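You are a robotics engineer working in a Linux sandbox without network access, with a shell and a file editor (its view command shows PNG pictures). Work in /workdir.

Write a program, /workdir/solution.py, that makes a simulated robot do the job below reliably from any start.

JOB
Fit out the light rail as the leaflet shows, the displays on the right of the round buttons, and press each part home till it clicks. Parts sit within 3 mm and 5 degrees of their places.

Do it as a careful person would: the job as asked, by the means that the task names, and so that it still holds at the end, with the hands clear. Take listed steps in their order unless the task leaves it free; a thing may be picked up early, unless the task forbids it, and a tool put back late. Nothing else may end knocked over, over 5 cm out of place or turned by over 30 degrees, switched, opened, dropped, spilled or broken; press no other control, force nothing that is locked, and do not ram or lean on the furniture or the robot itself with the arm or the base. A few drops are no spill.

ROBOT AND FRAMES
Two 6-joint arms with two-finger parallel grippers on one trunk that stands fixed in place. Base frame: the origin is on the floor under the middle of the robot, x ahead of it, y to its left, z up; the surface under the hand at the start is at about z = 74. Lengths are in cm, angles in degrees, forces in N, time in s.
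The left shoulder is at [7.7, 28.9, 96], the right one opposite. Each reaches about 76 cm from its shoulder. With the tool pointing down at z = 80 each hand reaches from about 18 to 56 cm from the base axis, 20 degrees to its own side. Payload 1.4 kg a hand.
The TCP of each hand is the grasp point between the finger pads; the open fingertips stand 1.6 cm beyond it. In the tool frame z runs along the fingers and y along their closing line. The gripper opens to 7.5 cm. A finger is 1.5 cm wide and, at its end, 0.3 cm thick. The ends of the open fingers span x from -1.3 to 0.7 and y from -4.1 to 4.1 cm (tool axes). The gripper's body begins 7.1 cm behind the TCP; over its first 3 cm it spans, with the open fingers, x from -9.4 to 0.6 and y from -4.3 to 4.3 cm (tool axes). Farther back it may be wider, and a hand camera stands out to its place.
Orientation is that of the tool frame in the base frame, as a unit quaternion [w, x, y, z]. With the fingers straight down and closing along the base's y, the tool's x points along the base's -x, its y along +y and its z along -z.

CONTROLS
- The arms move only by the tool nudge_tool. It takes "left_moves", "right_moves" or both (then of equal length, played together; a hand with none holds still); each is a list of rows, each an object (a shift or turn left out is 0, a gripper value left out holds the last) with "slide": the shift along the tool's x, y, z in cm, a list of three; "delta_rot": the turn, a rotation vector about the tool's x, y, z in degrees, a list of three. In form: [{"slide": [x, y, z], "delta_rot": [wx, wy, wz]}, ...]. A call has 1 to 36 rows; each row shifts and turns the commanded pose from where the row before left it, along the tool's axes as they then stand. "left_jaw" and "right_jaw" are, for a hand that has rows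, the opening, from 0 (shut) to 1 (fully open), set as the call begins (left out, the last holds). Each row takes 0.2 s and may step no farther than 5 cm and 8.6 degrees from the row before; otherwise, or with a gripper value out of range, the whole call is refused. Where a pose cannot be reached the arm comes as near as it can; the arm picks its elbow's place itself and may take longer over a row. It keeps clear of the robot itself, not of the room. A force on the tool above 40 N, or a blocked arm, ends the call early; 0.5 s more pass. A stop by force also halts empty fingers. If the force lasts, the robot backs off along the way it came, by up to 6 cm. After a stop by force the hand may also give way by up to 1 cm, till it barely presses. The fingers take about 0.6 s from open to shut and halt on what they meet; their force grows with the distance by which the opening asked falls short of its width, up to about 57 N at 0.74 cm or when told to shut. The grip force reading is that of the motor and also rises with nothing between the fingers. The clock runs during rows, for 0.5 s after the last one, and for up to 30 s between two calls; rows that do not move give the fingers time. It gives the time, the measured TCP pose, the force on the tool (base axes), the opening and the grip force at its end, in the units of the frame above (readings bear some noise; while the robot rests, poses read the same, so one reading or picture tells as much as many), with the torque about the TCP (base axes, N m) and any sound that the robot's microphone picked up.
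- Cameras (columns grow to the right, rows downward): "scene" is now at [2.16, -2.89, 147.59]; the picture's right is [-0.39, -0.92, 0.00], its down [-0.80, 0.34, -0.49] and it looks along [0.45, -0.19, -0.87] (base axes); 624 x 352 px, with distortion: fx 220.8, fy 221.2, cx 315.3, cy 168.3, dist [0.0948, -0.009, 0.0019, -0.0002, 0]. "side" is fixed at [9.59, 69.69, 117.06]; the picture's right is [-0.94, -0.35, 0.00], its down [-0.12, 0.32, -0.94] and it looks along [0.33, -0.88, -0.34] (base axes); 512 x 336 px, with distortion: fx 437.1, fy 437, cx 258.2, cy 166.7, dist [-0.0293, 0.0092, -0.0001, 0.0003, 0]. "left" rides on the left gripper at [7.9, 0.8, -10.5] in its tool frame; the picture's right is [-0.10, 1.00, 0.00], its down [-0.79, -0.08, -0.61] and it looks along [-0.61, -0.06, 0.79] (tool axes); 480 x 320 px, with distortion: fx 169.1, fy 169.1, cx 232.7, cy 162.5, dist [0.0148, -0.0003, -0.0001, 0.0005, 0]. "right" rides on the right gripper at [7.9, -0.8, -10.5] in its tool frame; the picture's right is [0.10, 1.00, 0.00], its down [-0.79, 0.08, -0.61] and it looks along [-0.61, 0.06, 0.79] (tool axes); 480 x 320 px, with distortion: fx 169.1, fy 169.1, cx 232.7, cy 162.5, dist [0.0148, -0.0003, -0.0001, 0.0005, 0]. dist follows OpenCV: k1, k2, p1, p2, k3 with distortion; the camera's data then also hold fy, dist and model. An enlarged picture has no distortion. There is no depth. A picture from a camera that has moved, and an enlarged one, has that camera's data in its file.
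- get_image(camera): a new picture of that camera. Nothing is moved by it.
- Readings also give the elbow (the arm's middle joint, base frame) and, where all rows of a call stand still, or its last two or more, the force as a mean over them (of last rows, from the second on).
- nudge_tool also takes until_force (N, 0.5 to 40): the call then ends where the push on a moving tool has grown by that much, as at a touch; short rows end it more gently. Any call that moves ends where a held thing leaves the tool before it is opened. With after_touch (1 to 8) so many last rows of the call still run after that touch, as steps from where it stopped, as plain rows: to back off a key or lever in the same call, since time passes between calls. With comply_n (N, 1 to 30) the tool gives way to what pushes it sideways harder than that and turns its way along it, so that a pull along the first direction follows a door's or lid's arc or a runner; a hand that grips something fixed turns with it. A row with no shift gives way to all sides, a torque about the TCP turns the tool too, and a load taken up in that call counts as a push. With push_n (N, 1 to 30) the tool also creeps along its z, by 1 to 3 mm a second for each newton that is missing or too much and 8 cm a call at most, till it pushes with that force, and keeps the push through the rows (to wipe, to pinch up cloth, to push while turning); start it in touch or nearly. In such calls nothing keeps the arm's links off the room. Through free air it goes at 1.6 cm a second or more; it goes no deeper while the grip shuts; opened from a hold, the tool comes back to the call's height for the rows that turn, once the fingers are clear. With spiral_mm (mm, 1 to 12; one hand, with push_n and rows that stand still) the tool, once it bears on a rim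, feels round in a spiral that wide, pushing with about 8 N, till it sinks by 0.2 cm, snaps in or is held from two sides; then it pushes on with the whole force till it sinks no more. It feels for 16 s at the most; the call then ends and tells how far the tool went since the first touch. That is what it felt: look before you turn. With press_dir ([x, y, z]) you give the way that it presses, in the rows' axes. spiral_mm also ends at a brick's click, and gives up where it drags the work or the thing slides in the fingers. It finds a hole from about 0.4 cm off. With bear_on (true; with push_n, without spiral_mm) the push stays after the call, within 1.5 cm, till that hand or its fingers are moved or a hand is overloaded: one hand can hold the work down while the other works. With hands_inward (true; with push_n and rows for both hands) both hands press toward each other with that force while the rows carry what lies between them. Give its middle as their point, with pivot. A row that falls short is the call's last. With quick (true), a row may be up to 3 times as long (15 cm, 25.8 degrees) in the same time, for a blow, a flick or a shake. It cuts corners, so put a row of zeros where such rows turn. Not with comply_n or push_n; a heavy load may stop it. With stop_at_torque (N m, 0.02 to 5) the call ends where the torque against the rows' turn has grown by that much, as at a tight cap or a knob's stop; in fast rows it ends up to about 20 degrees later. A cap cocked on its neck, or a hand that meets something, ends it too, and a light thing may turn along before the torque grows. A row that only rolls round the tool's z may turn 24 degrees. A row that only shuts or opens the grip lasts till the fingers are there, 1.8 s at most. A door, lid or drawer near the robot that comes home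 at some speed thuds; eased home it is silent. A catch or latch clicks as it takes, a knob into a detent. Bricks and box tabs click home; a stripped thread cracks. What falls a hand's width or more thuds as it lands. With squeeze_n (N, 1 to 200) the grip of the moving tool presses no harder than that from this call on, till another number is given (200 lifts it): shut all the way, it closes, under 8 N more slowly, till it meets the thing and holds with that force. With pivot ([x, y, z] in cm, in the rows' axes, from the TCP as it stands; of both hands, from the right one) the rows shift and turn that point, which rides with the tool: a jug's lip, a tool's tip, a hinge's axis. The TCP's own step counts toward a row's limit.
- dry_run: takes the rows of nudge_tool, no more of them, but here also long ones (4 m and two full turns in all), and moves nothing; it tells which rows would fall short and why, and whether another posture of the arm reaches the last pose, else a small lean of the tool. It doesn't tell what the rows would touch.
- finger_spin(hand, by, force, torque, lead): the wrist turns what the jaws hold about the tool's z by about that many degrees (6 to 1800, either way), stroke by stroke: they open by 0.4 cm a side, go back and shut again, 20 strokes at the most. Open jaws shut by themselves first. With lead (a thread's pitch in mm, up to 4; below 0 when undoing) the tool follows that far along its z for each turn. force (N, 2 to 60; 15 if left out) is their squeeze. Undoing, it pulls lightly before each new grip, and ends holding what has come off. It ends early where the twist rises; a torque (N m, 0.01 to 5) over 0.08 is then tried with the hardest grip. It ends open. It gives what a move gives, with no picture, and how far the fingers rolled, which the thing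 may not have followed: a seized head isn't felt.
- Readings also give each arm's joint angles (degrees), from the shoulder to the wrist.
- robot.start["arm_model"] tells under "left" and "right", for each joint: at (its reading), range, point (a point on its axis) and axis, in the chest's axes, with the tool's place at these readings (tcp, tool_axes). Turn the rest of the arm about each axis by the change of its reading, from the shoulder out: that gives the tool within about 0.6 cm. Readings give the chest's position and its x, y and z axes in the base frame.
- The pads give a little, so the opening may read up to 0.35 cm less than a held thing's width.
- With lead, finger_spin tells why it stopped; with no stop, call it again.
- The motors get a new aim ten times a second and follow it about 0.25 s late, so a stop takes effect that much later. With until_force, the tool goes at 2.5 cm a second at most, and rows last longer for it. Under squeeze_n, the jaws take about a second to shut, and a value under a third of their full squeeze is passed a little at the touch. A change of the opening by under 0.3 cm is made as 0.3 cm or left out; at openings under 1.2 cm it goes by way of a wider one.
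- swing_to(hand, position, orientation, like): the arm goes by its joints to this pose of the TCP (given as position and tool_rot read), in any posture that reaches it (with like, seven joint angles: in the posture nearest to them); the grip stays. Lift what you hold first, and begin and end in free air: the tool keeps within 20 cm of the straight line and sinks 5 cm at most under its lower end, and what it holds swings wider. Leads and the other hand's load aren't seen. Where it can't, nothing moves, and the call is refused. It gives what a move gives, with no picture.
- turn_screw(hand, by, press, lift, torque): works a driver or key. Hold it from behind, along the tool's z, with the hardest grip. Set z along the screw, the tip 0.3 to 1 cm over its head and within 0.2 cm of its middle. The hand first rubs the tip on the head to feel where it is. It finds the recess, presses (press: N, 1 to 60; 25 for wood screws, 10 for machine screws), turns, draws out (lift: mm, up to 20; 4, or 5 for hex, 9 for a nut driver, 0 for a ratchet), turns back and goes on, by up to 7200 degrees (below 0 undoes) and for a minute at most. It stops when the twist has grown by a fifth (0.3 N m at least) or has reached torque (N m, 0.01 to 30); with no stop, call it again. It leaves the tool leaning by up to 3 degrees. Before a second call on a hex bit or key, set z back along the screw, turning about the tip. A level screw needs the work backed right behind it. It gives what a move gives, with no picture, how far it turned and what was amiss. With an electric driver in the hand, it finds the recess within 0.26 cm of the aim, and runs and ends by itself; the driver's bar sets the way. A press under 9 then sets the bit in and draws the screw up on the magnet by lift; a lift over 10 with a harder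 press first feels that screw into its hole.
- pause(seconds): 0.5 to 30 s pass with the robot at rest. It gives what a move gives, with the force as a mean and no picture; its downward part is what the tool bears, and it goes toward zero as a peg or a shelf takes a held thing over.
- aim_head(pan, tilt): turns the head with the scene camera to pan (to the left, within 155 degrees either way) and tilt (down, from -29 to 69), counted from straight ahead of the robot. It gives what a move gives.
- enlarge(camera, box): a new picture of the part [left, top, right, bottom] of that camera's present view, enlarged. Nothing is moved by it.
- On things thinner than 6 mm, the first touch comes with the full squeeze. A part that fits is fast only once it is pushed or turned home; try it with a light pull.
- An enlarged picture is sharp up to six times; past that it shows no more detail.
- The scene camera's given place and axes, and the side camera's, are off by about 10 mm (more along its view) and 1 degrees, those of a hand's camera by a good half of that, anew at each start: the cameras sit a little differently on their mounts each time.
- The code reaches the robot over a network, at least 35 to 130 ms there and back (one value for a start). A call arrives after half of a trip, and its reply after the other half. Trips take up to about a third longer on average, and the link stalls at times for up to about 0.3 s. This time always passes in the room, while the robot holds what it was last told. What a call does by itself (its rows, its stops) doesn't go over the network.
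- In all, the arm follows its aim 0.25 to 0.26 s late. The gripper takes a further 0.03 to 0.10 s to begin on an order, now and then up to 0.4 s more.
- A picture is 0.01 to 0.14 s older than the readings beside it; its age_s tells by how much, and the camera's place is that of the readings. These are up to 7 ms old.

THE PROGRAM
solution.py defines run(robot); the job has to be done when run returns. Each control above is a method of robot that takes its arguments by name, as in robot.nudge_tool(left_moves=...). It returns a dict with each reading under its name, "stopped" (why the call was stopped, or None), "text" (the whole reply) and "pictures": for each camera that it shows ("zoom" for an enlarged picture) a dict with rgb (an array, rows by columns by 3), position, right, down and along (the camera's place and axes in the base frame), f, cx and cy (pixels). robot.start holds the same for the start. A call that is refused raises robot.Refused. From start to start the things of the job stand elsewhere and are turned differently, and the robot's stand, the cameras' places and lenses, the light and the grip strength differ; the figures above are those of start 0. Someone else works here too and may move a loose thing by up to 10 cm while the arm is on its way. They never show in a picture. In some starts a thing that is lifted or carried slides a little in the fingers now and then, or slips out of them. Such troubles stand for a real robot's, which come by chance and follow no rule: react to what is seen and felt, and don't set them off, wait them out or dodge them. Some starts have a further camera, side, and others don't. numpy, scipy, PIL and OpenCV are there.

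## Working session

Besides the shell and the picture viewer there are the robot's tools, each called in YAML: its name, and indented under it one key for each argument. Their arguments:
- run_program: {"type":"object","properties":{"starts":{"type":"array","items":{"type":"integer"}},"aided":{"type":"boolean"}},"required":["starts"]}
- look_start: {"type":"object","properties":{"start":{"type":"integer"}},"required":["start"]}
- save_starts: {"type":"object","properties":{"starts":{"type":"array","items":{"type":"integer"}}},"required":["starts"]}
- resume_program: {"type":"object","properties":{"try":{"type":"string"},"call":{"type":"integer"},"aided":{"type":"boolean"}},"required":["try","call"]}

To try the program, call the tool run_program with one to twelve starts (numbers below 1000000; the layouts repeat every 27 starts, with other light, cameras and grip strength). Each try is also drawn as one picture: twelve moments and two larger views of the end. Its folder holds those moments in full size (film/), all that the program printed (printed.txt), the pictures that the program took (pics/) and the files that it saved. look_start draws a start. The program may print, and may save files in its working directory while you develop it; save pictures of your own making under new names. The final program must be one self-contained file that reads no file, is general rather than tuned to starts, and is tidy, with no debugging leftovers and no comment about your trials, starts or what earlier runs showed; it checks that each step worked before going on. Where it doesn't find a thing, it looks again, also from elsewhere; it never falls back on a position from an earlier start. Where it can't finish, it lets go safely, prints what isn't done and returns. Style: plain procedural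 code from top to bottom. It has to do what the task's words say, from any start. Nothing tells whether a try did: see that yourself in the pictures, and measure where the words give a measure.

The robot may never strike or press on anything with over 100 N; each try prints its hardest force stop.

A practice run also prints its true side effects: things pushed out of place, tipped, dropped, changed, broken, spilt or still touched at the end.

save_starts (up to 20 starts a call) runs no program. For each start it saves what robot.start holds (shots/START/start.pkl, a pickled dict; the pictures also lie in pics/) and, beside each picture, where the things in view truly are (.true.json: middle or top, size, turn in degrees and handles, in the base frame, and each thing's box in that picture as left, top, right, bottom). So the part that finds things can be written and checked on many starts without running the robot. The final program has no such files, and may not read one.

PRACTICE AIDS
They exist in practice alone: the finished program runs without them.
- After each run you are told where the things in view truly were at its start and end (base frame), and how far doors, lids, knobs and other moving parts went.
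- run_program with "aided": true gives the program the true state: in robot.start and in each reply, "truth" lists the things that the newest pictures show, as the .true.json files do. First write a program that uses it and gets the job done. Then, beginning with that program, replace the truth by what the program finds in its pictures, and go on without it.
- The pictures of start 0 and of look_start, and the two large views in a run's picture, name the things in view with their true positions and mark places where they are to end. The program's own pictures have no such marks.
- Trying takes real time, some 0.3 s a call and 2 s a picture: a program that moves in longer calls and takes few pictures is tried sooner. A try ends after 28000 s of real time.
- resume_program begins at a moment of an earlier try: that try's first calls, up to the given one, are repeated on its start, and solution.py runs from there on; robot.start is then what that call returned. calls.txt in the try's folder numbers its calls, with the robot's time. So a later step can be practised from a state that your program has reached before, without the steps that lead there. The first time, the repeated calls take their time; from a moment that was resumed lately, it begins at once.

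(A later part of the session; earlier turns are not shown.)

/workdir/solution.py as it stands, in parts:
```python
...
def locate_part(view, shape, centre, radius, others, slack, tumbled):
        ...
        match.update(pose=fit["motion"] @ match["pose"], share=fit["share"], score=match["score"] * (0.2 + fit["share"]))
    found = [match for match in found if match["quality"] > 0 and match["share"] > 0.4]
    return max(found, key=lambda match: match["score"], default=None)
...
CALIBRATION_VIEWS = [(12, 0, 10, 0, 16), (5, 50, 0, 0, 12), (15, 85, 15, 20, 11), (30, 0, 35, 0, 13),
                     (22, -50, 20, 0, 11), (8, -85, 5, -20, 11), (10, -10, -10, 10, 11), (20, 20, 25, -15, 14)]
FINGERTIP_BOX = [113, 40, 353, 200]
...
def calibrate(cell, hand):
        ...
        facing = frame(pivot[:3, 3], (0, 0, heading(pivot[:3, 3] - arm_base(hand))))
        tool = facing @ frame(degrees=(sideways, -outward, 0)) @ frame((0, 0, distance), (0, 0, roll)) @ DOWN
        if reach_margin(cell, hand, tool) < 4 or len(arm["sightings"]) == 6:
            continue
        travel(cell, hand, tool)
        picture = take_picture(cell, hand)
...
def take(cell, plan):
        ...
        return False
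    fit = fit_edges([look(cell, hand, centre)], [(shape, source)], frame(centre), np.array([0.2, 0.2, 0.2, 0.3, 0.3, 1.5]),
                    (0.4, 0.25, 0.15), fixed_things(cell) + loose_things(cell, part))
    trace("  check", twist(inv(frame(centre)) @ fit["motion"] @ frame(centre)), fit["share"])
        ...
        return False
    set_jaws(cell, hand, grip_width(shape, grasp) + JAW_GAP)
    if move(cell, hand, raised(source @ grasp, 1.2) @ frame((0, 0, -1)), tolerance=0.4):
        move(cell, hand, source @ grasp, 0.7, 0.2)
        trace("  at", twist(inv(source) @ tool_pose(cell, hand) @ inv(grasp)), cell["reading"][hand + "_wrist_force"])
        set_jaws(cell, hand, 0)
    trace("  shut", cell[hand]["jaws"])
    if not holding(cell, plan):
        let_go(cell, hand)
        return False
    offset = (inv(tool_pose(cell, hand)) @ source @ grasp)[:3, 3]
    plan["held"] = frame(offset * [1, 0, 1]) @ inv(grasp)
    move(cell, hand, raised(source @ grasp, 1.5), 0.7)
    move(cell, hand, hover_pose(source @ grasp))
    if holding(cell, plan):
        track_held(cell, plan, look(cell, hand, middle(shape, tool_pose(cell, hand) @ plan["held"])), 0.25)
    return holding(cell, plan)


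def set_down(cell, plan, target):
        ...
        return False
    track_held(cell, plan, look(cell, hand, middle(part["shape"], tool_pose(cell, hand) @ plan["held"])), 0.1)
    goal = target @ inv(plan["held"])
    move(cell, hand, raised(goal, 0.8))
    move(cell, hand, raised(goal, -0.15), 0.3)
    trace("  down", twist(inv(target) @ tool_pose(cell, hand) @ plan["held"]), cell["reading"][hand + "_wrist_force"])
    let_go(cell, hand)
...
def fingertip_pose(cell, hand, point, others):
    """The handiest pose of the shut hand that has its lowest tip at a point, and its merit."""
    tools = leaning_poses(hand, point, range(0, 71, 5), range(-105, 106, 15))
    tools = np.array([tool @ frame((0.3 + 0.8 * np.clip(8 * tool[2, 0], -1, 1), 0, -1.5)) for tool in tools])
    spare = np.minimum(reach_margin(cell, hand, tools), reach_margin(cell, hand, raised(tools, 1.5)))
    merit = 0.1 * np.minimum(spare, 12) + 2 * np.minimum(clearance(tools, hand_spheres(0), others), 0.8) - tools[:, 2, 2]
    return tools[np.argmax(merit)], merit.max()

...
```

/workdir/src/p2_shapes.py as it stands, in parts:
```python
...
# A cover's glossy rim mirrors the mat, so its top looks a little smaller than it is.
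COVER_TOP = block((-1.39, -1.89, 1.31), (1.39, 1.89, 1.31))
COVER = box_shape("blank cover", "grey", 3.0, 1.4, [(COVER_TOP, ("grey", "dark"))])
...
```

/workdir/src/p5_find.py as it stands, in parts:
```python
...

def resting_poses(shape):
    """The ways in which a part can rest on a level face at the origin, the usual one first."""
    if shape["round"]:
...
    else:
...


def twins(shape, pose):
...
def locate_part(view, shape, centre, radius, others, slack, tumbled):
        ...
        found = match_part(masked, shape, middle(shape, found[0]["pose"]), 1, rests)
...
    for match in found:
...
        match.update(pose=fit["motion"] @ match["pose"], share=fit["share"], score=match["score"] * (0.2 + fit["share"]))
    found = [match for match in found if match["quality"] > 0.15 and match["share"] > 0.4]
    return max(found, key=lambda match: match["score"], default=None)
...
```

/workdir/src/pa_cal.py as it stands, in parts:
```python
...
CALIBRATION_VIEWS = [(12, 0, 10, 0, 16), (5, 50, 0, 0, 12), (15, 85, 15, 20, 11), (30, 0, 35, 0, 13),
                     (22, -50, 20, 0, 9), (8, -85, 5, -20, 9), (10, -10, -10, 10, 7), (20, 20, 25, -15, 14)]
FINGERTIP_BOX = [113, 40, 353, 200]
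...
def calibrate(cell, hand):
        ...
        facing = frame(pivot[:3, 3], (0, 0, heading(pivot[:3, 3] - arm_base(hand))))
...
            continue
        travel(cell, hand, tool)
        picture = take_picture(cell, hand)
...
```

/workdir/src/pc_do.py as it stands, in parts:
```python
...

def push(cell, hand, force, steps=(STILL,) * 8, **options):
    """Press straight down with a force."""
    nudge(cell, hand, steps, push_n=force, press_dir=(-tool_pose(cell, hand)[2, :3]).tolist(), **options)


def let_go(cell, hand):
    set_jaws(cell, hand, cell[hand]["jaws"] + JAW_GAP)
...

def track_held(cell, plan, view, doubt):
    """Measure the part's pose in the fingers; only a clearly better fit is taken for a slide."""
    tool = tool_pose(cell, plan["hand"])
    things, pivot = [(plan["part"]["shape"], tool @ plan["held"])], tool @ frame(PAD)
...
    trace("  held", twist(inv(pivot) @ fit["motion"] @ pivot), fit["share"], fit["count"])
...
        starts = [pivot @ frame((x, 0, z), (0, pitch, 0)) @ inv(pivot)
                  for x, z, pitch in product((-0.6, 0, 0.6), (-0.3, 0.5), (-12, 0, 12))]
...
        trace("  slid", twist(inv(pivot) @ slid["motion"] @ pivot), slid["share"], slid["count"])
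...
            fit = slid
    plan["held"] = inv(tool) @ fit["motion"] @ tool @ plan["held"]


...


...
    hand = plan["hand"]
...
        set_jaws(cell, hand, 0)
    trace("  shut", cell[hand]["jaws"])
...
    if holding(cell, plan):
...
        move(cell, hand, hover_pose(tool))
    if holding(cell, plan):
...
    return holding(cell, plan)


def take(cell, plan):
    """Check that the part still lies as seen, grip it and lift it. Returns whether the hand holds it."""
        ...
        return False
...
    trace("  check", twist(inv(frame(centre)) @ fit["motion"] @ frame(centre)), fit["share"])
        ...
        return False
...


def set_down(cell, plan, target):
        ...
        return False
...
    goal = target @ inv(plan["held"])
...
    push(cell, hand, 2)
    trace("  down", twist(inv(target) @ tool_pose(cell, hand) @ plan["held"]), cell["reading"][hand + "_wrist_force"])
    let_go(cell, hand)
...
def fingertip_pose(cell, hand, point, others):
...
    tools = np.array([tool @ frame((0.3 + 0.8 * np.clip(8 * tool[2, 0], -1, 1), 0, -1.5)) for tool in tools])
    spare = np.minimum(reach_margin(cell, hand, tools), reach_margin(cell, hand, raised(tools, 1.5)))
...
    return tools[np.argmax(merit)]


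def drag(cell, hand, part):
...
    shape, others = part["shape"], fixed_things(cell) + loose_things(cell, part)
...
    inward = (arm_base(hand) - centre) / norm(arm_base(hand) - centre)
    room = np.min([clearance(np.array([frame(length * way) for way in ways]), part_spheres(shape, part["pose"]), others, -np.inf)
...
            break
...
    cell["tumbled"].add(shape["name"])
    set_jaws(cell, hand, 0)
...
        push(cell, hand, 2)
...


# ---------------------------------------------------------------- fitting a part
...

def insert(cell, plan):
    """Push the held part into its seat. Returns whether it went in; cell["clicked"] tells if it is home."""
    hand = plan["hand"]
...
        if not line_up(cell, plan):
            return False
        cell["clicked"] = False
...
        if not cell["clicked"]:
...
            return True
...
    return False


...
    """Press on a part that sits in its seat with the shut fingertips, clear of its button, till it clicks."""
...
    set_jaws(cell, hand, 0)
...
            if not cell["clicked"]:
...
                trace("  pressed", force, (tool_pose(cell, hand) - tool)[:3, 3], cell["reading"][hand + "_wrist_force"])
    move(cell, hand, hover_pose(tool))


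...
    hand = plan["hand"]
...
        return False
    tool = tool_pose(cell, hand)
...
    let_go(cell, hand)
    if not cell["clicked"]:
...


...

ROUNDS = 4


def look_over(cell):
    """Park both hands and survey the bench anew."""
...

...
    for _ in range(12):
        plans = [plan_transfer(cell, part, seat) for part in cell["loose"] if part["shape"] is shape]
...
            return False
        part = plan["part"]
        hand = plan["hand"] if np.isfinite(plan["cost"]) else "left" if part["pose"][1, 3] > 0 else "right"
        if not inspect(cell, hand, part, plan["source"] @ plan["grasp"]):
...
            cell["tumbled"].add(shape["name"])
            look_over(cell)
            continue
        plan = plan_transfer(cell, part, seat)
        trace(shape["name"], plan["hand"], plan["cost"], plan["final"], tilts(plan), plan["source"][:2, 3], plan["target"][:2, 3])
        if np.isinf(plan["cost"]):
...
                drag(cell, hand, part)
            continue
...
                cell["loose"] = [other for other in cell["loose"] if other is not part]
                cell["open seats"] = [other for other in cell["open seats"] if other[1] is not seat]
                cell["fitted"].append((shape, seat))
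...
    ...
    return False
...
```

```bash
cd /workdir && python - <<'E'
from rp import *
sub('src/p2_shapes.py','block((-1.41, -1.91, 1.31), (1.41, 1.91, 1.31))','block((-1.39, -1.89, 1.31), (1.39, 1.89, 1.31))')
fn('src/p5_find.py','resting_poses','''
def resting_poses(shape):
    """The ways in which a part can rest on a level face at the origin, the usual one first."""
    if shape["round"]:
        tilts = [(0, 90), (0, 0), (180, 0)]
    elif shape is COVER:
        tilts = [(0, 0), (180, 0), (90, 0), (0, 90), (46, 0), (0, 49)]
    else:
        tilts = [(0, 0), (180, 0), (90, 0), (-90, 0), (0, 90), (0, -90), (46, 0), (-46, 0)]
    poses = [frame(degrees=(*tilt, 0)) for tilt in tilts]
    return [frame((*-middle(shape, pose)[:2], -lowest(shape, pose))) @ pose for pose in poses]
''')
sub('src/p5_find.py','match["quality"] > 0 and','match["quality"] > 0.15 and')
sub('src/p5_find.py','''        fit = fit_edges([view], [(shape, match["pose"])], frame(middle(shape, match["pose"])),
                        np.array([0.5, 0.5, slack, 1.5 * slack, 1.5 * slack, 8]), (0.4, 0.25, 0.15), others)
''','''        fit = fit_edges([view], [(shape, match["pose"])], frame(middle(shape, match["pose"])), spread, (0.4, 0.25, 0.15), others)
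''')
sub('src/p5_find.py','''    for match in found:
        fit =''','''    spread = np.array([0.5, 0.5, slack / 8 if shape is COVER else slack, 1.5 * slack, 1.5 * slack, 8])
    for match in found:
        fit =''')
sub('src/pa_cal.py','''        tool = facing @ frame(degrees=(sideways, -outward, 0)) @ frame((0, 0, distance), (0, 0, roll)) @ DOWN
        if reach_margin(cell, hand, tool) < 4 or len(arm["sightings"]) == 6:
            continue
''','''        tools = (facing @ frame(degrees=(sideways, -lean, 0)) @ frame((0, 0, distance), (0, 0, roll)) @ DOWN
                 for lean in range(outward, 41, 5))
        tool = next((tool for tool in tools if reach_margin(cell, hand, tool) > 5), None)
        if tool is None or len(arm["sightings"]) == 7:
            continue
''')
sub('src/pa_cal.py','(22, -50, 20, 0, 11), (8, -85, 5, -20, 11), (10, -10, -10, 10, 11)','(22, -50, 20, 0, 9), (8, -85, 5, -20, 9), (10, -10, -10, 10, 7)')
P='src/pc_do.py'
fn(P,'track_held','''
def track_held(cell, plan, view, doubt):
    """Measure the part's pose in the fingers; only a clearly better fit is taken for a slide."""
    tool = tool_pose(cell, plan["hand"])
    things, pivot = [(plan["part"]["shape"], tool @ plan["held"])], tool @ frame(PAD)
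    fit = fit_edges([view], things, pivot, doubt * np.array([1, 0.2, 1, 3, 5, 3]), (0.35, 0.2, 0.12, 0.1))
    trace("  held", twist(inv(pivot) @ fit["motion"] @ pivot), fit["share"], fit["count"])
    if fit["share"] < 0.6:
        spread = np.array([1, 0.05, 1, 0.7, 12, 0.7])
        starts = [pivot @ frame((x, 0, z), (0, pitch, 0)) @ inv(pivot)
                  for x, z, pitch in product((-0.6, 0, 0.6), (-0.3, 0.5), (-12, 0, 12))]
        slid = max((fit_edges([view], things, pivot, spread, (0.4, 0.25, 0.15, 0.1), start=start) for start in starts),
                   key=lambda other: other["share"] - 0.1 * norm(twist(inv(pivot) @ other["motion"] @ pivot) / spread))
        trace("  slid", twist(inv(pivot) @ slid["motion"] @ pivot), slid["share"], slid["count"])
        if slid["share"] > max(fit["share"] + 0.3, 0.6):
            fit = slid
    plan["held"] = inv(tool) @ fit["motion"] @ tool @ plan["held"]
''')
sub(P,'np.array([0.2, 0.2, 0.2, 0.3, 0.3, 1.5]),\n                    (0.4, 0.25, 0.15)','np.array([0.17, 0.17, 0.3, 0.3, 0.3, 1.5]),\n                    (0.6, 0.35, 0.2, 0.15)')
sub(P,'''    move(cell, hand, raised(goal, 0.8))
    move(cell, hand, raised(goal, -0.15), 0.3)
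''','''    move(cell, hand, raised(goal, 0.9))
    push(cell, hand, 2)
''')
fn(P,'push','')
sub(P,'def let_go(','''def push(cell, hand, force, steps=(STILL,) * 8, **options):
    """Press straight down with a force."""
    nudge(cell, hand, steps, push_n=force, press_dir=(-tool_pose(cell, hand)[2, :3]).tolist(), **options)


def let_go(''')
sub(P,'range(0, 71, 5), range(-105, 106, 15))','range(0, 71, 5), range(-90, 91, 15))')
fn(P,'drag','''
def drag(cell, hand, part):
    """Draw a part that can't be gripped where it lies toward the arm, with the shut fingers laid over its far edge."""
    shape, others = part["shape"], fixed_things(cell) + loose_things(cell, part)
    centre, ways = middle(shape, part["pose"]), lathe([(1, 0)])
    inward = (arm_base(hand) - centre) / norm(arm_base(hand) - centre)
    room = np.min([clearance(np.array([frame(length * way) for way in ways]), part_spheres(shape, part["pose"]), others, -np.inf)
                   for length in (1.5, 3, 5)], axis=0)
    way = ways[np.argmax(np.minimum(room, 1.5) + 3 * np.maximum(ways @ inward, 0.5))]
    to_edge = np.min((shape["high"] - shape["low"]) / 2 / (np.abs(way @ part["pose"][:3, :3]) + 1e-6))
    top = moved(part["pose"], shape["body"])[:, 2].max()
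    for overhang in np.arange(1.2, -to_edge, -0.4):
        tool = fingertip_pose(cell, hand, np.r_[(centre - (to_edge + overhang) * way)[:2], top], others)
        if reach_margin(cell, hand, tool) > 3:
            break
    trace("  drag", way, overhang, solve_joints(hand, tool))
    cell["tumbled"].add(shape["name"])
    set_jaws(cell, hand, 0)
    if travel(cell, hand, hover_pose(tool)) and move(cell, hand, raised(tool, 0.6), tolerance=0.3):
        push(cell, hand, 2)
        push(cell, hand, 2, straight(inv(tool) @ frame(5.5 * way) @ tool, 0.4))
        part["pose"] = frame(4 * way) @ part["pose"]
    move(cell, hand, raised(tool_pose(cell, hand), 4))
''')
sub(P,'lowest tip at a point, and its merit.','lowest tip at a point.')
sub(P,'return tools[np.argmax(merit)], merit.max()','return tools[np.argmax(merit)]')
sub(P,'merit = 0.1 * np.minimum(spare, 12) + 2 *','merit = 0.1 * np.minimum(spare, 10) + 4 *')
fn(P,'insert','''
def insert(cell, plan):
    """Push the held part into its seat. Returns whether it went in; cell["clicked"] tells if it is home."""
    hand = plan["hand"]
    for _ in range(2):
        if not line_up(cell, plan):
            return False
        cell["clicked"] = False
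        push(cell, hand, 14)
        trace("  pushed", twist(inv(plan["seen"]) @ tool_pose(cell, hand) @ plan["held"]), cell["reading"][hand + "_wrist_force"], extra(cell))
        if not cell["clicked"]:
            push(cell, hand, 26, spiral_mm=6)
            trace("  spiral", twist(inv(plan["seen"]) @ tool_pose(cell, hand) @ plan["held"]), cell["reading"][hand + "_wrist_force"], extra(cell))
        push(cell, hand, 3, [STILL] * 4)
        if cell["clicked"] or (holding(cell, plan) and sight_seat(cell, plan, 0.3)[2] < 0.45):
            return True
        move(cell, hand, raised(tool_pose(cell, hand), 2), 0.7)
    return False
''')
fn(P,'press_home','''
def press_home(cell, plan):
    """Press on a part that sits in its seat with the shut fingertips, clear of its button, till it clicks."""
    hand, shape = plan["hand"], plan["part"]["shape"]
    point = moved(plan["seen"], (1.0 if len(shape["marks"]) == 2 else 0, 0, shape["high"][2]))
    tool = fingertip_pose(cell, hand, point, fixed_things(cell) + loose_things(cell, plan["part"]))
    set_jaws(cell, hand, 0)
    if travel(cell, hand, hover_pose(tool)) and move(cell, hand, raised(tool, 1.4), tolerance=0.25):
        for force, options in ((20, {}), (30, {}), (26, {"spiral_mm": 6}), (30, {})):
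            if not cell["clicked"]:
                push(cell, hand, force, **options)
                trace("  pressed", force, (tool_pose(cell, hand) - tool)[:3, 3], cell["reading"][hand + "_wrist_force"])
    move(cell, hand, hover_pose(tool))


def fit_part(cell, plan):
    """Put the held part into its seat. Returns whether it clicked; if not, the hand holds it again where it can."""
    hand = plan["hand"]
    if not insert(cell, plan):
        return False
    tool = tool_pose(cell, hand)
    plan["part"]["pose"] = plan["target"]
    let_go(cell, hand)
    if not cell["clicked"]:
        press_home(cell, plan)
    if not cell["clicked"] and travel(cell, hand, hover_pose(tool)):
        grip(cell, plan, tool)
    return cell["clicked"]
''')
sub(P,'''    set_jaws(cell, hand, grip_width(shape, grasp) + JAW_GAP)
    if move(cell, hand, raised(source @ grasp, 1.2) @ frame((0, 0, -1)), tolerance=0.4):
        move(cell, hand, source @ grasp, 0.7, 0.2)
        trace("  at", twist(inv(source) @ tool_pose(cell, hand) @ inv(grasp)), cell["reading"][hand + "_wrist_force"])
        set_jaws(cell, hand, 0)
    trace("  shut", cell[hand]["jaws"])
    if not holding(cell, plan):
        let_go(cell, hand)
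        return False
    offset = (inv(tool_pose(cell, hand)) @ source @ grasp)[:3, 3]
    plan["held"] = frame(offset * [1, 0, 1]) @ inv(grasp)
    move(cell, hand, raised(source @ grasp, 1.5), 0.7)
    move(cell, hand, hover_pose(source @ grasp))
    if holding(cell, plan):
        track_held(cell, plan, look(cell, hand, middle(shape, tool_pose(cell, hand) @ plan["held"])), 0.25)
    return holding(cell, plan)
''','''    return grip(cell, plan, source @ grasp)
''')
sub(P,'def take(','''def look_at_held(cell, plan):
    return look(cell, plan["hand"], middle(plan["part"]["shape"], tool_pose(cell, plan["hand"]) @ plan["held"]))


def grip(cell, plan, tool):
    """Come down to a tool pose, shut the jaws on the part and lift it. Returns whether the hand holds it."""
    hand = plan["hand"]
    set_jaws(cell, hand, grip_width(plan["part"]["shape"], plan["grasp"]) + JAW_GAP)
    if move(cell, hand, raised(tool, 1.2) @ frame((0, 0, -1)), tolerance=0.4):
        move(cell, hand, tool, 0.7, 0.2)
        trace("  at", twist(inv(tool) @ tool_pose(cell, hand)), cell["reading"][hand + "_wrist_force"])
        set_jaws(cell, hand, 0)
    trace("  shut", cell[hand]["jaws"])
    plan["held"] = frame((inv(tool_pose(cell, hand)) @ tool)[:3, 3] * [1, 0, 1]) @ inv(plan["grasp"])
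    if holding(cell, plan):
        move(cell, hand, raised(tool, 1.5), 0.7)
        move(cell, hand, hover_pose(tool))
    if holding(cell, plan):
        track_held(cell, plan, look_at_held(cell, plan), 0.25)
    return holding(cell, plan)


def take(''')
sub(P,'track_held(cell, plan, look(cell, hand, middle(part["shape"], tool_pose(cell, hand) @ plan["held"])), 0.1)','track_held(cell, plan, look_at_held(cell, plan), 0.1)')
fn(P,'fill_seat','''
def fill_seat(cell, shape, seat, may_drag):
    """Bring a part of this shape to the seat and press it home. Returns whether it clicked in."""
    for _ in range(12):
        plans = [plan_transfer(cell, part, seat) for part in cell["loose"] if part["shape"] is shape]
        plan = min(plans, key=lambda option: option["cost"], default=None)
        if plan is None or (np.isinf(plan["cost"]) and not may_drag):
            return False
        part = plan["part"]
        hand = plan["hand"] if np.isfinite(plan["cost"]) else "left" if part["pose"][1, 3] > 0 else "right"
        if not inspect(cell, hand, part, plan["source"] @ plan["grasp"]):
            trace("UNSEEN", shape["name"])
            cell["tumbled"].add(shape["name"])
            look_over(cell)
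            continue
        plan = plan_transfer(cell, part, seat)
        trace(shape["name"], plan["hand"], plan["cost"], plan["final"], tilts(plan), plan["source"][:2, 3], plan["target"][:2, 3])
        if np.isinf(plan["cost"]):
            if may_drag:
                drag(cell, hand, part)
            continue
        if part["seen by"][:1] == [plan["hand"]] and take(cell, plan):
            if plan["final"] and fit_part(cell, plan):
                cell["loose"] = [other for other in cell["loose"] if other is not part]
                cell["open seats"] = [other for other in cell["open seats"] if other[1] is not seat]
                cell["fitted"].append((shape, seat))
                trace("DONE", shape["name"])
                return True
            if holding(cell, plan) and set_down(cell, plan, plan["source" if plan["final"] else "target"]):
                continue
        if "held" in plan:
            trace("LOST")
            cell["tumbled"].add(shape["name"])
            let_go(cell, hand)
            look_over(cell)
    return False


def must_wait(cell, shape, seat, last_round):
    """The beacon needs the controller; a module would hem in a cover's open seat beside it."""
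    near = [other for other, place in cell["open seats"] if norm((place - seat)[:2, 3]) < 5.5]
    if shape is BEACON:
        return any(other is CONTROLLER for other in near)
    return shape is not COVER and not last_round and any(other is COVER for other in near)
''')
sub(P,'''    for shape, seat in cell["open seats"]:
        if fill_seat(cell, shape, seat):
            cell["open seats"] = [other for other in cell["open seats"] if other[1] is not seat]
''','''    for round_number in range(ROUNDS):
        if round_number and cell["open seats"]:
            look_over(cell)
        for shape, seat in cell["open seats"]:
            if not must_wait(cell, shape, seat, round_number == ROUNDS - 1):
                fill_seat(cell, shape, seat, round_number > 0)
''')
sub(P,'def look_over(','''# ---------------------------------------------------------------- the job

ROUNDS = 4


def look_over(''')
E
cat t6.py | head -30; (OMP_NUM_THREADS=1 python t3.py 'runs/007_*' > o1.txt 2>&1 &) ; OMP_NUM_THREADS=1 python ch.py cover '009_*' | cut -c1-120; sleep 20; cat o1.txt
```

```text
from ld import *
import os
ims=[];TUMBLED='TUMBLED' in os.environ
for d in dirs(sys.argv[1:]):
    S,L=snaps(d)
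    for s in S:
        if s['by'] not in('relocate','inspect') or s['wide']: continue
        sh=s['shape']; v=sview(s); t=true_of(s,middle(sh,s['part']))
        if t is None: continue
        c=moved(s['W'],t['centre']); t0=time.time()
        m=locate_part(v,sh,c,2.5,s['others'],.4,TUMBLED); el=np.degrees(np.arcsin((v['pose'][2,3]-c[2])/norm(v['pose'][:3,3]-c)))
        if m is None: print(s['d'],s['i'],sh['name'],'NONE'); im=crop(u8(v),v,c)
        else:
            T=m['pose']; dy=wrapped(heading(T[:3,2 if sh['round'] else 0])-t['yaw']-heading(s['W'][:,0])); dy=wrapped(2*dy)/2 if sh is COVER else dy
            dt=np.degrees(np.arccos(T[2,2].clip(-1,1)))-t['tilt']; e=centre_of(sh,T)-c
            bad=(abs(dy)>4 and (not sh['round'] or m['share']<.8)) or abs(dt)>4 or abs(e[2])>.5 or m['quality']<.3 or m['share']<.5
            if not bad: continue
            print(s['d'],s['i'],sh['name'],f"el {el:.0f}",e.round(2),f"dy {dy:.1f} dt {dt:.0f} q {m['quality']:.2f} s {m['share']:.2f} t {time.time()-t0:.1f}")
            im=crop(draw(v,[(sh,T)],1.6),v,c)
        cv2.putText(im,str(s['i']),(3,15),0,.5,(255,255,0),1); ims.append(im)
if ims: mont(ims[:32],'v/a.png',8,1)
start3 69 seen [-0.26 0.57] 0.85 chk [-0.08 0.31] 0.74 | [0.06 0.02] p-1 0.89 | [0.06 0.01] p-1 0.79 | [ 0.07 -0. ] p-1 
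start3 168 seen [-0.16 0.02] 0.68 chk [-0.02 -0.07] 0.80 | [-0.06 0.03] p0 0.70 | [-0.05 0. ] p-0 0.75 | [-0.04 -0.01] p
start3 208 seen [0.26 0.29] 0.66 chk [0.24 0.21] 0.72 | [0.21 0.42] p0 0.90 | [0.21 0.41] p0 0.41* | [ 0.42 -0.28] p-24 
start5 96 seen [ 0.2 -0.3] 0.66 chk [ 0.19 -0.18] 0.70 | [ 0.09 -0.09] p0 0.85 | [ 0.07 -0.09] p0 0.88 | [ 0.06 -0.08] p
start5 163 seen [ 0.13 -0.12] 0.51 chk [-0.05 0.1 ] 0.73 | [-0.13 0.04] p1 0.95 | [-0.11 0.03] p1 0.96 | [-0.1  0.01] p0
start5 236 seen [-0.02 -0.3 ] 0.51 chk [0.03 0.05] 0.78 | [-0.04 -0.1 ] p0 0.96 | [-0.04 -0.08] p0 0.98 | [-0.03 -0.09] 
start5 310 seen [-0.16 -0.26] 0.49 chk [-0.09 0.12] 0.81 | [ 0.01 -0.05] p0 0.96 | [ 0.01 -0.04] p0 0.98 | [ 0.03 -0.06]
start6 50 seen [ 0.22 -0.23] 0.67 chk [ 0.31 -0.12] 0.73 | [ 0.13 -0.12] p0 0.87 | [ 0.11 -0.12] p1 0.92 | [ 0.1 -0.12] 
start6 93 seen [-0.19 0.39] 0.90 chk [-0.13 0.16] 0.84 | [-0.09 -0.08] p-0 0.85 | [-0.08 -0.08] p-0 0.75 | [-0.07 -0.08]
start6 156 seen [0.09 0.71] 0.81 chk [0.12 0.75] 0.51 | [-0.23 0.28] p-6 0.56* | [-0.24 0.29] p-6 0.81 | [-0.26 0.29] p-
start9 64 seen [-0.11 0.45] 0.62 chk [-0.05 0.21] 0.85 | [-0.08 0.11] p-1 0.83 | [-0.08 0.11] p-1 0.82 | [-0.07 0.1 ] p-
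start9 102 seen [ 0.03 -0.12] 0.70 chk [ 0.08 -0.26] 0.72 | [ 0.01 -0.16] p1 0.86 | [-0.  -0.16] p1 0.95 | [ 0.02 -0.15]
start9 181 seen [-0.08 -0.16] 0.80 chk [-0.22 -0.06] 0.84 | [-0.12 -0.11] p0 0.82 | [-0.09 -0.1 ] p0 0.90 | [-0.08 -0.12
start9 241 seen [-0.2 -0.14] 0.65 chk [-0.18 0.08] 0.91 | [-0.09 -0.03] p-0 0.74 | [-0.08 -0.04] p-0 0.97 | [-0.06 -0.04
start9 304 seen [-0.11 -0.03] 0.54 chk [-0.16 -0. ] 0.90 | [-0.07 -0.15] p1 0.96 | [-0.04 -0.13] p1 0.79 | [-0.03 -0.14]
```

```bash
cd /workdir && wc -l src/*.py dev/*.py && cat mk.sh && tail -20 o1.txt
```

```text
   61 src/p1_geom.py
   50 src/p2_shapes.py
  150 src/p3_pic.py
  134 src/p4_fit.py
  170 src/p5_find.py
   74 src/p6_arm.py
   72 src/p7_hand.py
  125 src/p8_move.py
   86 src/p9_survey.py
   96 src/pa_cal.py
   98 src/pb_plan.py
  314 src/pc_do.py
   33 dev/base0.py
   38 dev/e2.py
    7 dev/e3.py
    7 dev/hdr.py
   70 dev/wrap.py
 1585 total
#!/bin/bash
# usage: mk.sh [extra main]  -> development build
cd /workdir; (cat dev/hdr.py; echo; echo; cat src/p*.py $1 dev/wrap.py) > solution.py; python -m py_compile solution.py
runs/007_start11 4.6 (11, array([ 0.,  0., -0.]), [])
runs/007_start12 4.6 (11, array([ 1.6, -0.5, -0. ]), [])
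runs/007_start3 6.7 (11, array([ 0.9, -1.2, -0. ]), ['end terminator [-0.1  0.   0.1] yaw 90 tilt -0 q 0.63 s 0.82'])
runs/007_start5 5.5 (11, array([ 0.9,  1.7, -0. ]), [])
runs/007_start6 5.7 (11, array([-0.7,  0.2, -0. ]), [])
runs/007_start7 5.2 (11, array([ 0.7, -0.3, -0. ]), ['end terminator [0.8 0.3 0.1] yaw 85 tilt 0 q 0.74 s 0.83'])
runs/007_start8 6.5 (11, array([-1.1, -0.3, -0. ]), [])
runs/007_start9 5.3 (11, array([-0.3, -0.1, -0. ]), [])
```

```bash
cd /workdir && cat src/pc_do.py
```

```text
# ---------------------------------------------------------------- taking a part

def leaning_poses(hand, point, leans, rolls):
    """Tool poses at a point, leant outward from the arm's base and rolled."""
    facing = frame(point, (0, 0, heading(point - arm_base(hand))))
    return np.array([facing @ frame(degrees=(0, -lean, 0)) @ frame(degrees=(0, 0, roll)) @ DOWN
                     for lean, roll in product(leans, rolls)])


def inspect(cell, hand, part, like):
    """Find a loose part with a hand's camera, from steeply above and with the tool turned much like a given pose."""
    shape, centre = part["shape"], middle(part["shape"], part["pose"])
    others, tumbled = fixed_things(cell) + loose_things(cell, part), shape["name"] in cell["tumbled"]
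    tools = leaning_poses(hand, centre, range(-15, 61, 15), range(-100, 101, 20))
    tools = np.concatenate([tools @ frame(back) for back in ((-0.7, 0, -11), (3.5, 0, -9))])
    eyes = (tools @ cell[hand]["mount"])[:, :3, 3] - centre
    merit = 5 * eyes[:, 2] / norm(eyes, axis=1) + 0.3 * (tools[:, :3, :3] * like[:3, :3]).sum(axis=(1, 2))
    merit += np.minimum(reach_margin(cell, hand, tools), 6) + 5 * np.minimum(clearance(tools, hand_spheres(OPENING), others), 2)
    make_way(cell, hand)
    set_jaws(cell, hand, OPENING)
    travel(cell, hand, tools[np.argmax(merit)])
    match = locate_part(look(cell, hand, centre, 2.4), shape, centre, 3, others, 0.4, tumbled)
    if match is None or match["share"] < 0.6:
        match = locate_part(look(cell, hand), shape, centre, 12, others, 0.4, tumbled)
        if match is not None:
            centre = middle(shape, match["pose"])
            match = locate_part(look(cell, hand, centre, 2.4), shape, centre, 3, others, 0.4, tumbled)
    if match is None:
        return False
    trace("  seen", twist(inv(part["pose"]) @ nearest_twin(shape, match["pose"], part["pose"])), match["quality"], match["share"])
    shift = norm(middle(shape, match["pose"]) - middle(shape, part["pose"]))
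    part["seen by"] = [] if shift > 3 else [hand] + (part["seen by"] if shift < 0.6 else [])
    part["pose"] = match["pose"]
    return True


def holding(cell, plan):
    return abs(cell[plan["hand"]]["jaws"] + 0.1 - grip_width(plan["part"]["shape"], plan["grasp"])) < 0.4


def push(cell, hand, force, steps=(STILL,) * 8, **options):
    """Press straight down with a force."""
    nudge(cell, hand, steps, push_n=force, press_dir=(-tool_pose(cell, hand)[2, :3]).tolist(), **options)


def let_go(cell, hand):
    set_jaws(cell, hand, cell[hand]["jaws"] + JAW_GAP)
    move(cell, hand, hover_pose(tool_pose(cell, hand)))


def track_held(cell, plan, view, doubt):
    """Measure the part's pose in the fingers; only a clearly better fit is taken for a slide."""
    tool = tool_pose(cell, plan["hand"])
    things, pivot = [(plan["part"]["shape"], tool @ plan["held"])], tool @ frame(PAD)
    fit = fit_edges([view], things, pivot, doubt * np.array([1, 0.2, 1, 3, 5, 3]), (0.35, 0.2, 0.12, 0.1))
    trace("  held", twist(inv(pivot) @ fit["motion"] @ pivot), fit["share"], fit["count"])
    if fit["share"] < 0.6:
        spread = np.array([1, 0.05, 1, 0.7, 12, 0.7])
        starts = [pivot @ frame((x, 0, z), (0, pitch, 0)) @ inv(pivot)
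                  for x, z, pitch in product((-0.6, 0, 0.6), (-0.3, 0.5), (-12, 0, 12))]
        slid = max((fit_edges([view], things, pivot, spread, (0.4, 0.25, 0.15, 0.1), start=start) for start in starts),
                   key=lambda other: other["share"] - 0.1 * norm(twist(inv(pivot) @ other["motion"] @ pivot) / spread))
        trace("  slid", twist(inv(pivot) @ slid["motion"] @ pivot), slid["share"], slid["count"])
        if slid["share"] > max(fit["share"] + 0.3, 0.6):
            fit = slid
    plan["held"] = inv(tool) @ fit["motion"] @ tool @ plan["held"]


def look_at_held(cell, plan):
    return look(cell, plan["hand"], middle(plan["part"]["shape"], tool_pose(cell, plan["hand"]) @ plan["held"]))


def grip(cell, plan, tool):
    """Come down to a tool pose, shut the jaws on the part and lift it. Returns whether the hand holds it."""
    hand = plan["hand"]
    set_jaws(cell, hand, grip_width(plan["part"]["shape"], plan["grasp"]) + JAW_GAP)
    if move(cell, hand, raised(tool, 1.2) @ frame((0, 0, -1)), tolerance=0.4):
        move(cell, hand, tool, 0.7, 0.2)
        trace("  at", twist(inv(tool) @ tool_pose(cell, hand)), cell["reading"][hand + "_wrist_force"])
        set_jaws(cell, hand, 0)
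    trace("  shut", cell[hand]["jaws"])
    plan["held"] = frame((inv(tool_pose(cell, hand)) @ tool)[:3, 3] * [1, 0, 1]) @ inv(plan["grasp"])
    if holding(cell, plan):
        move(cell, hand, raised(tool, 1.5), 0.7)
        move(cell, hand, hover_pose(tool))
    if holding(cell, plan):
        track_held(cell, plan, look_at_held(cell, plan), 0.25)
    return holding(cell, plan)


def take(cell, plan):
    """Check that the part still lies as seen, grip it and lift it. Returns whether the hand holds it."""
    hand, part, grasp, source = plan["hand"], plan["part"], plan["grasp"], plan["source"]
    shape, centre = part["shape"], middle(part["shape"], source)
    make_way(cell, hand)
    if not travel(cell, hand, hover_pose(source @ grasp)):
        return False
    fit = fit_edges([look(cell, hand, centre)], [(shape, source)], frame(centre), np.array([0.17, 0.17, 0.3, 0.3, 0.3, 1.5]),
                    (0.6, 0.35, 0.2, 0.15), fixed_things(cell) + loose_things(cell, part))
    trace("  check", twist(inv(frame(centre)) @ fit["motion"] @ frame(centre)), fit["share"])
    if fit["share"] > 0.55:
        source = fit["motion"] @ source
    elif part["seen by"][:2] != [hand, hand]:
        return False
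    return grip(cell, plan, source @ grasp)


def set_down(cell, plan, target):
    """Stand the held part on the table. Returns whether it stayed in the fingers till then."""
    hand, part = plan["hand"], plan["part"]
    travel(cell, hand, hover_pose(target @ inv(plan["held"])), (part["shape"], plan["held"]))
    if not holding(cell, plan):
        return False
    track_held(cell, plan, look_at_held(cell, plan), 0.1)
    goal = target @ inv(plan["held"])
    move(cell, hand, raised(goal, 0.9))
    push(cell, hand, 2)
    trace("  down", twist(inv(target) @ tool_pose(cell, hand) @ plan["held"]), cell["reading"][hand + "_wrist_force"])
    let_go(cell, hand)
    part["pose"] = target
    return True


def fingertip_pose(cell, hand, point, others):
    """The handiest pose of the shut hand that has its lowest tip at a point."""
    tools = leaning_poses(hand, point, range(0, 71, 5), range(-90, 91, 15))
    tools = np.array([tool @ frame((0.3 + 0.8 * np.clip(8 * tool[2, 0], -1, 1), 0, -1.5)) for tool in tools])
    spare = np.minimum(reach_margin(cell, hand, tools), reach_margin(cell, hand, raised(tools, 1.5)))
    merit = 0.1 * np.minimum(spare, 10) + 4 * np.minimum(clearance(tools, hand_spheres(0), others), 0.8) - tools[:, 2, 2]
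    return tools[np.argmax(merit)]


def drag(cell, hand, part):
    """Draw a part that can't be gripped where it lies toward the arm, with the shut fingers laid over its far edge."""
    shape, others = part["shape"], fixed_things(cell) + loose_things(cell, part)
    centre, ways = middle(shape, part["pose"]), lathe([(1, 0)])
    inward = (arm_base(hand) - centre) / norm(arm_base(hand) - centre)
    room = np.min([clearance(np.array([frame(length * way) for way in ways]), part_spheres(shape, part["pose"]), others, -np.inf)
                   for length in (1.5, 3, 5)], axis=0)
    way = ways[np.argmax(np.minimum(room, 1.5) + 3 * np.maximum(ways @ inward, 0.5))]
    to_edge = np.min((shape["high"] - shape["low"]) / 2 / (np.abs(way @ part["pose"][:3, :3]) + 1e-6))
    top = moved(part["pose"], shape["body"])[:, 2].max()
    for overhang in np.arange(1.2, -to_edge, -0.4):
        tool = fingertip_pose(cell, hand, np.r_[(centre - (to_edge + overhang) * way)[:2], top], others)
        if reach_margin(cell, hand, tool) > 3:
            break
    trace("  drag", way, overhang, solve_joints(hand, tool))
    cell["tumbled"].add(shape["name"])
    set_jaws(cell, hand, 0)
    if travel(cell, hand, hover_pose(tool)) and move(cell, hand, raised(tool, 0.6), tolerance=0.3):
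        push(cell, hand, 2)
        push(cell, hand, 2, straight(inv(tool) @ frame(5.5 * way) @ tool, 0.4))
        part["pose"] = frame(4 * way) @ part["pose"]
    move(cell, hand, raised(tool_pose(cell, hand), 4))


# ---------------------------------------------------------------- fitting a part

def sight_seat(cell, plan, doubt):
    """Measure the held part and its seat in the same pictures. Returns the part's offset from home."""
    hand, shape, seat = plan["hand"], plan["part"]["shape"], plan["target"]
    views = [look(cell, hand), look(cell, hand, moved(seat, (0, 0, 1)))]
    track_held(cell, plan, views[1], 0.06)
    pose = tool_pose(cell, hand) @ plan["held"]
    things = [(other, plan["seen"] @ inv(seat) @ place) for other, place in fixed_things(cell)]
    fit = fit_edges(views, things, plan["seen"], doubt * np.array([1, 1, 1, 2, 2, 2]), (doubt + 0.15, 0.25, 0.15, 0.1),
                    [(shape, pose), (shape, pose @ frame((0, 0, -PLUG)))] + loose_things(cell, plan["part"]))
    plan["seen"] = fit["motion"] @ plan["seen"]
    trace("  rail", twist(inv(seat) @ plan["seen"]), fit["share"], fit["count"], "off", twist(inv(plan["seen"]) @ pose))
    return twist(inv(plan["seen"]) @ pose)


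def line_up(cell, plan):
    """Bring the held part just above its seat by eye. Returns whether it is there."""
    hand, plan["seen"] = plan["hand"], plan["target"]
    hover = hover_pose(raised(plan["target"], 1) @ inv(plan["held"]))
    if not (travel(cell, hand, hover, (plan["part"]["shape"], plan["held"])) and holding(cell, plan)):
        return False
    sight_seat(cell, plan, 0.4)
    for height in (2.3, PLUG + 0.5, PLUG + 0.4, PLUG + 0.4):
        if not (move(cell, hand, raised(plan["seen"], height) @ inv(plan["held"]), 1) and holding(cell, plan)):
            return False
        offset = sight_seat(cell, plan, 0.08)
        if offset[2] < PLUG + 0.7 and norm(offset[:2]) < 0.1:
            break
    return True


def insert(cell, plan):
    """Push the held part into its seat. Returns whether it went in; cell["clicked"] tells if it is home."""
    hand = plan["hand"]
    for _ in range(2):
        if not line_up(cell, plan):
            return False
        cell["clicked"] = False
        push(cell, hand, 14)
        trace("  pushed", twist(inv(plan["seen"]) @ tool_pose(cell, hand) @ plan["held"]), cell["reading"][hand + "_wrist_force"], extra(cell))
        if not cell["clicked"]:
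            push(cell, hand, 26, spiral_mm=6)
            trace("  spiral", twist(inv(plan["seen"]) @ tool_pose(cell, hand) @ plan["held"]), cell["reading"][hand + "_wrist_force"], extra(cell))
        push(cell, hand, 3, [STILL] * 4)
        if cell["clicked"] or (holding(cell, plan) and sight_seat(cell, plan, 0.3)[2] < 0.45):
            return True
        move(cell, hand, raised(tool_pose(cell, hand), 2), 0.7)
    return False


def press_home(cell, plan):
    """Press on a part that sits in its seat with the shut fingertips, clear of its button, till it clicks."""
    hand, shape = plan["hand"], plan["part"]["shape"]
    point = moved(plan["seen"], (1.0 if len(shape["marks"]) == 2 else 0, 0, shape["high"][2]))
    tool = fingertip_pose(cell, hand, point, fixed_things(cell) + loose_things(cell, plan["part"]))
    set_jaws(cell, hand, 0)
    if travel(cell, hand, hover_pose(tool)) and move(cell, hand, raised(tool, 1.4), tolerance=0.25):
        for force, options in ((20, {}), (30, {}), (26, {"spiral_mm": 6}), (30, {})):
            if not cell["clicked"]:
                push(cell, hand, force, **options)
                trace("  pressed", force, (tool_pose(cell, hand) - tool)[:3, 3], cell["reading"][hand + "_wrist_force"])
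    move(cell, hand, hover_pose(tool))


def fit_part(cell, plan):
    """Put the held part into its seat. Returns whether it clicked; if not, the hand holds it again where it can."""
    hand = plan["hand"]
    if not insert(cell, plan):
        return False
    tool = tool_pose(cell, hand)
    plan["part"]["pose"] = plan["target"]
    let_go(cell, hand)
    if not cell["clicked"]:
        press_home(cell, plan)
    if not cell["clicked"] and travel(cell, hand, hover_pose(tool)):
        grip(cell, plan, tool)
    return cell["clicked"]


# ---------------------------------------------------------------- the job

ROUNDS = 4


def look_over(cell):
    """Park both hands and survey the bench anew."""
    for hand in SIDES:
        park(cell, hand)
    survey(cell, scene_views(cell)[1], [shape for shape, _ in cell["open seats"]])
    trace("SURVEY", [(p["shape"]["name"], twist(p["pose"]).round().tolist()) for p in cell["loose"] if p["shape"]["name"] in cell["tumbled"]])


def fill_seat(cell, shape, seat, may_drag):
    """Bring a part of this shape to the seat and press it home. Returns whether it clicked in."""
    for _ in range(12):
        plans = [plan_transfer(cell, part, seat) for part in cell["loose"] if part["shape"] is shape]
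        plan = min(plans, key=lambda option: option["cost"], default=None)
        if plan is None or (np.isinf(plan["cost"]) and not may_drag):
            return False
        part = plan["part"]
        hand = plan["hand"] if np.isfinite(plan["cost"]) else "left" if part["pose"][1, 3] > 0 else "right"
        if not inspect(cell, hand, part, plan["source"] @ plan["grasp"]):
            trace("UNSEEN", shape["name"])
            cell["tumbled"].add(shape["name"])
            look_over(cell)
            continue
        plan = plan_transfer(cell, part, seat)
        trace(shape["name"], plan["hand"], plan["cost"], plan["final"], tilts(plan), plan["source"][:2, 3], plan["target"][:2, 3])
        if np.isinf(plan["cost"]):
            if may_drag:
                drag(cell, hand, part)
            continue
        if part["seen by"][:1] == [plan["hand"]] and take(cell, plan):
            if plan["final"] and fit_part(cell, plan):
                cell["loose"] = [other for other in cell["loose"] if other is not part]
                cell["open seats"] = [other for other in cell["open seats"] if other[1] is not seat]
                cell["fitted"].append((shape, seat))
                trace("DONE", shape["name"])
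                return True
            if holding(cell, plan) and set_down(cell, plan, plan["source" if plan["final"] else "target"]):
                continue
        if "held" in plan:
            trace("LOST")
            cell["tumbled"].add(shape["name"])
            let_go(cell, hand)
            look_over(cell)
    return False


def must_wait(cell, shape, seat, last_round):
    """The beacon needs the controller; a module would hem in a cover's open seat beside it."""
    near = [other for other, place in cell["open seats"] if norm((place - seat)[:2, 3]) < 5.5]
    if shape is BEACON:
        return any(other is CONTROLLER for other in near)
    return shape is not COVER and not last_round and any(other is COVER for other in near)


def run(robot):
    cell = new_cell(robot)
    for hand in SIDES:
        park(cell, hand)
    robot.aim_head(pan=-5, tilt=55)
    wide, sharp = scene_views(cell)
    find_rail(cell, wide, sharp)
    cell["open seats"] = list_seats(cell, find_leaflet(cell, wide))
    survey(cell, sharp, [shape for shape, _ in cell["open seats"]])
    for hand in SIDES:
        trace(calibrate(cell, hand), cell[hand]["errors"])
    for round_number in range(ROUNDS):
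        if round_number and cell["open seats"]:
            look_over(cell)
        for shape, seat in cell["open seats"]:
            if not must_wait(cell, shape, seat, round_number == ROUNDS - 1):
                fill_seat(cell, shape, seat, round_number > 0)
    for hand in SIDES:
        park(cell, hand)
    trace("OPEN", [shape["name"] for shape, _ in cell["open seats"]])
```

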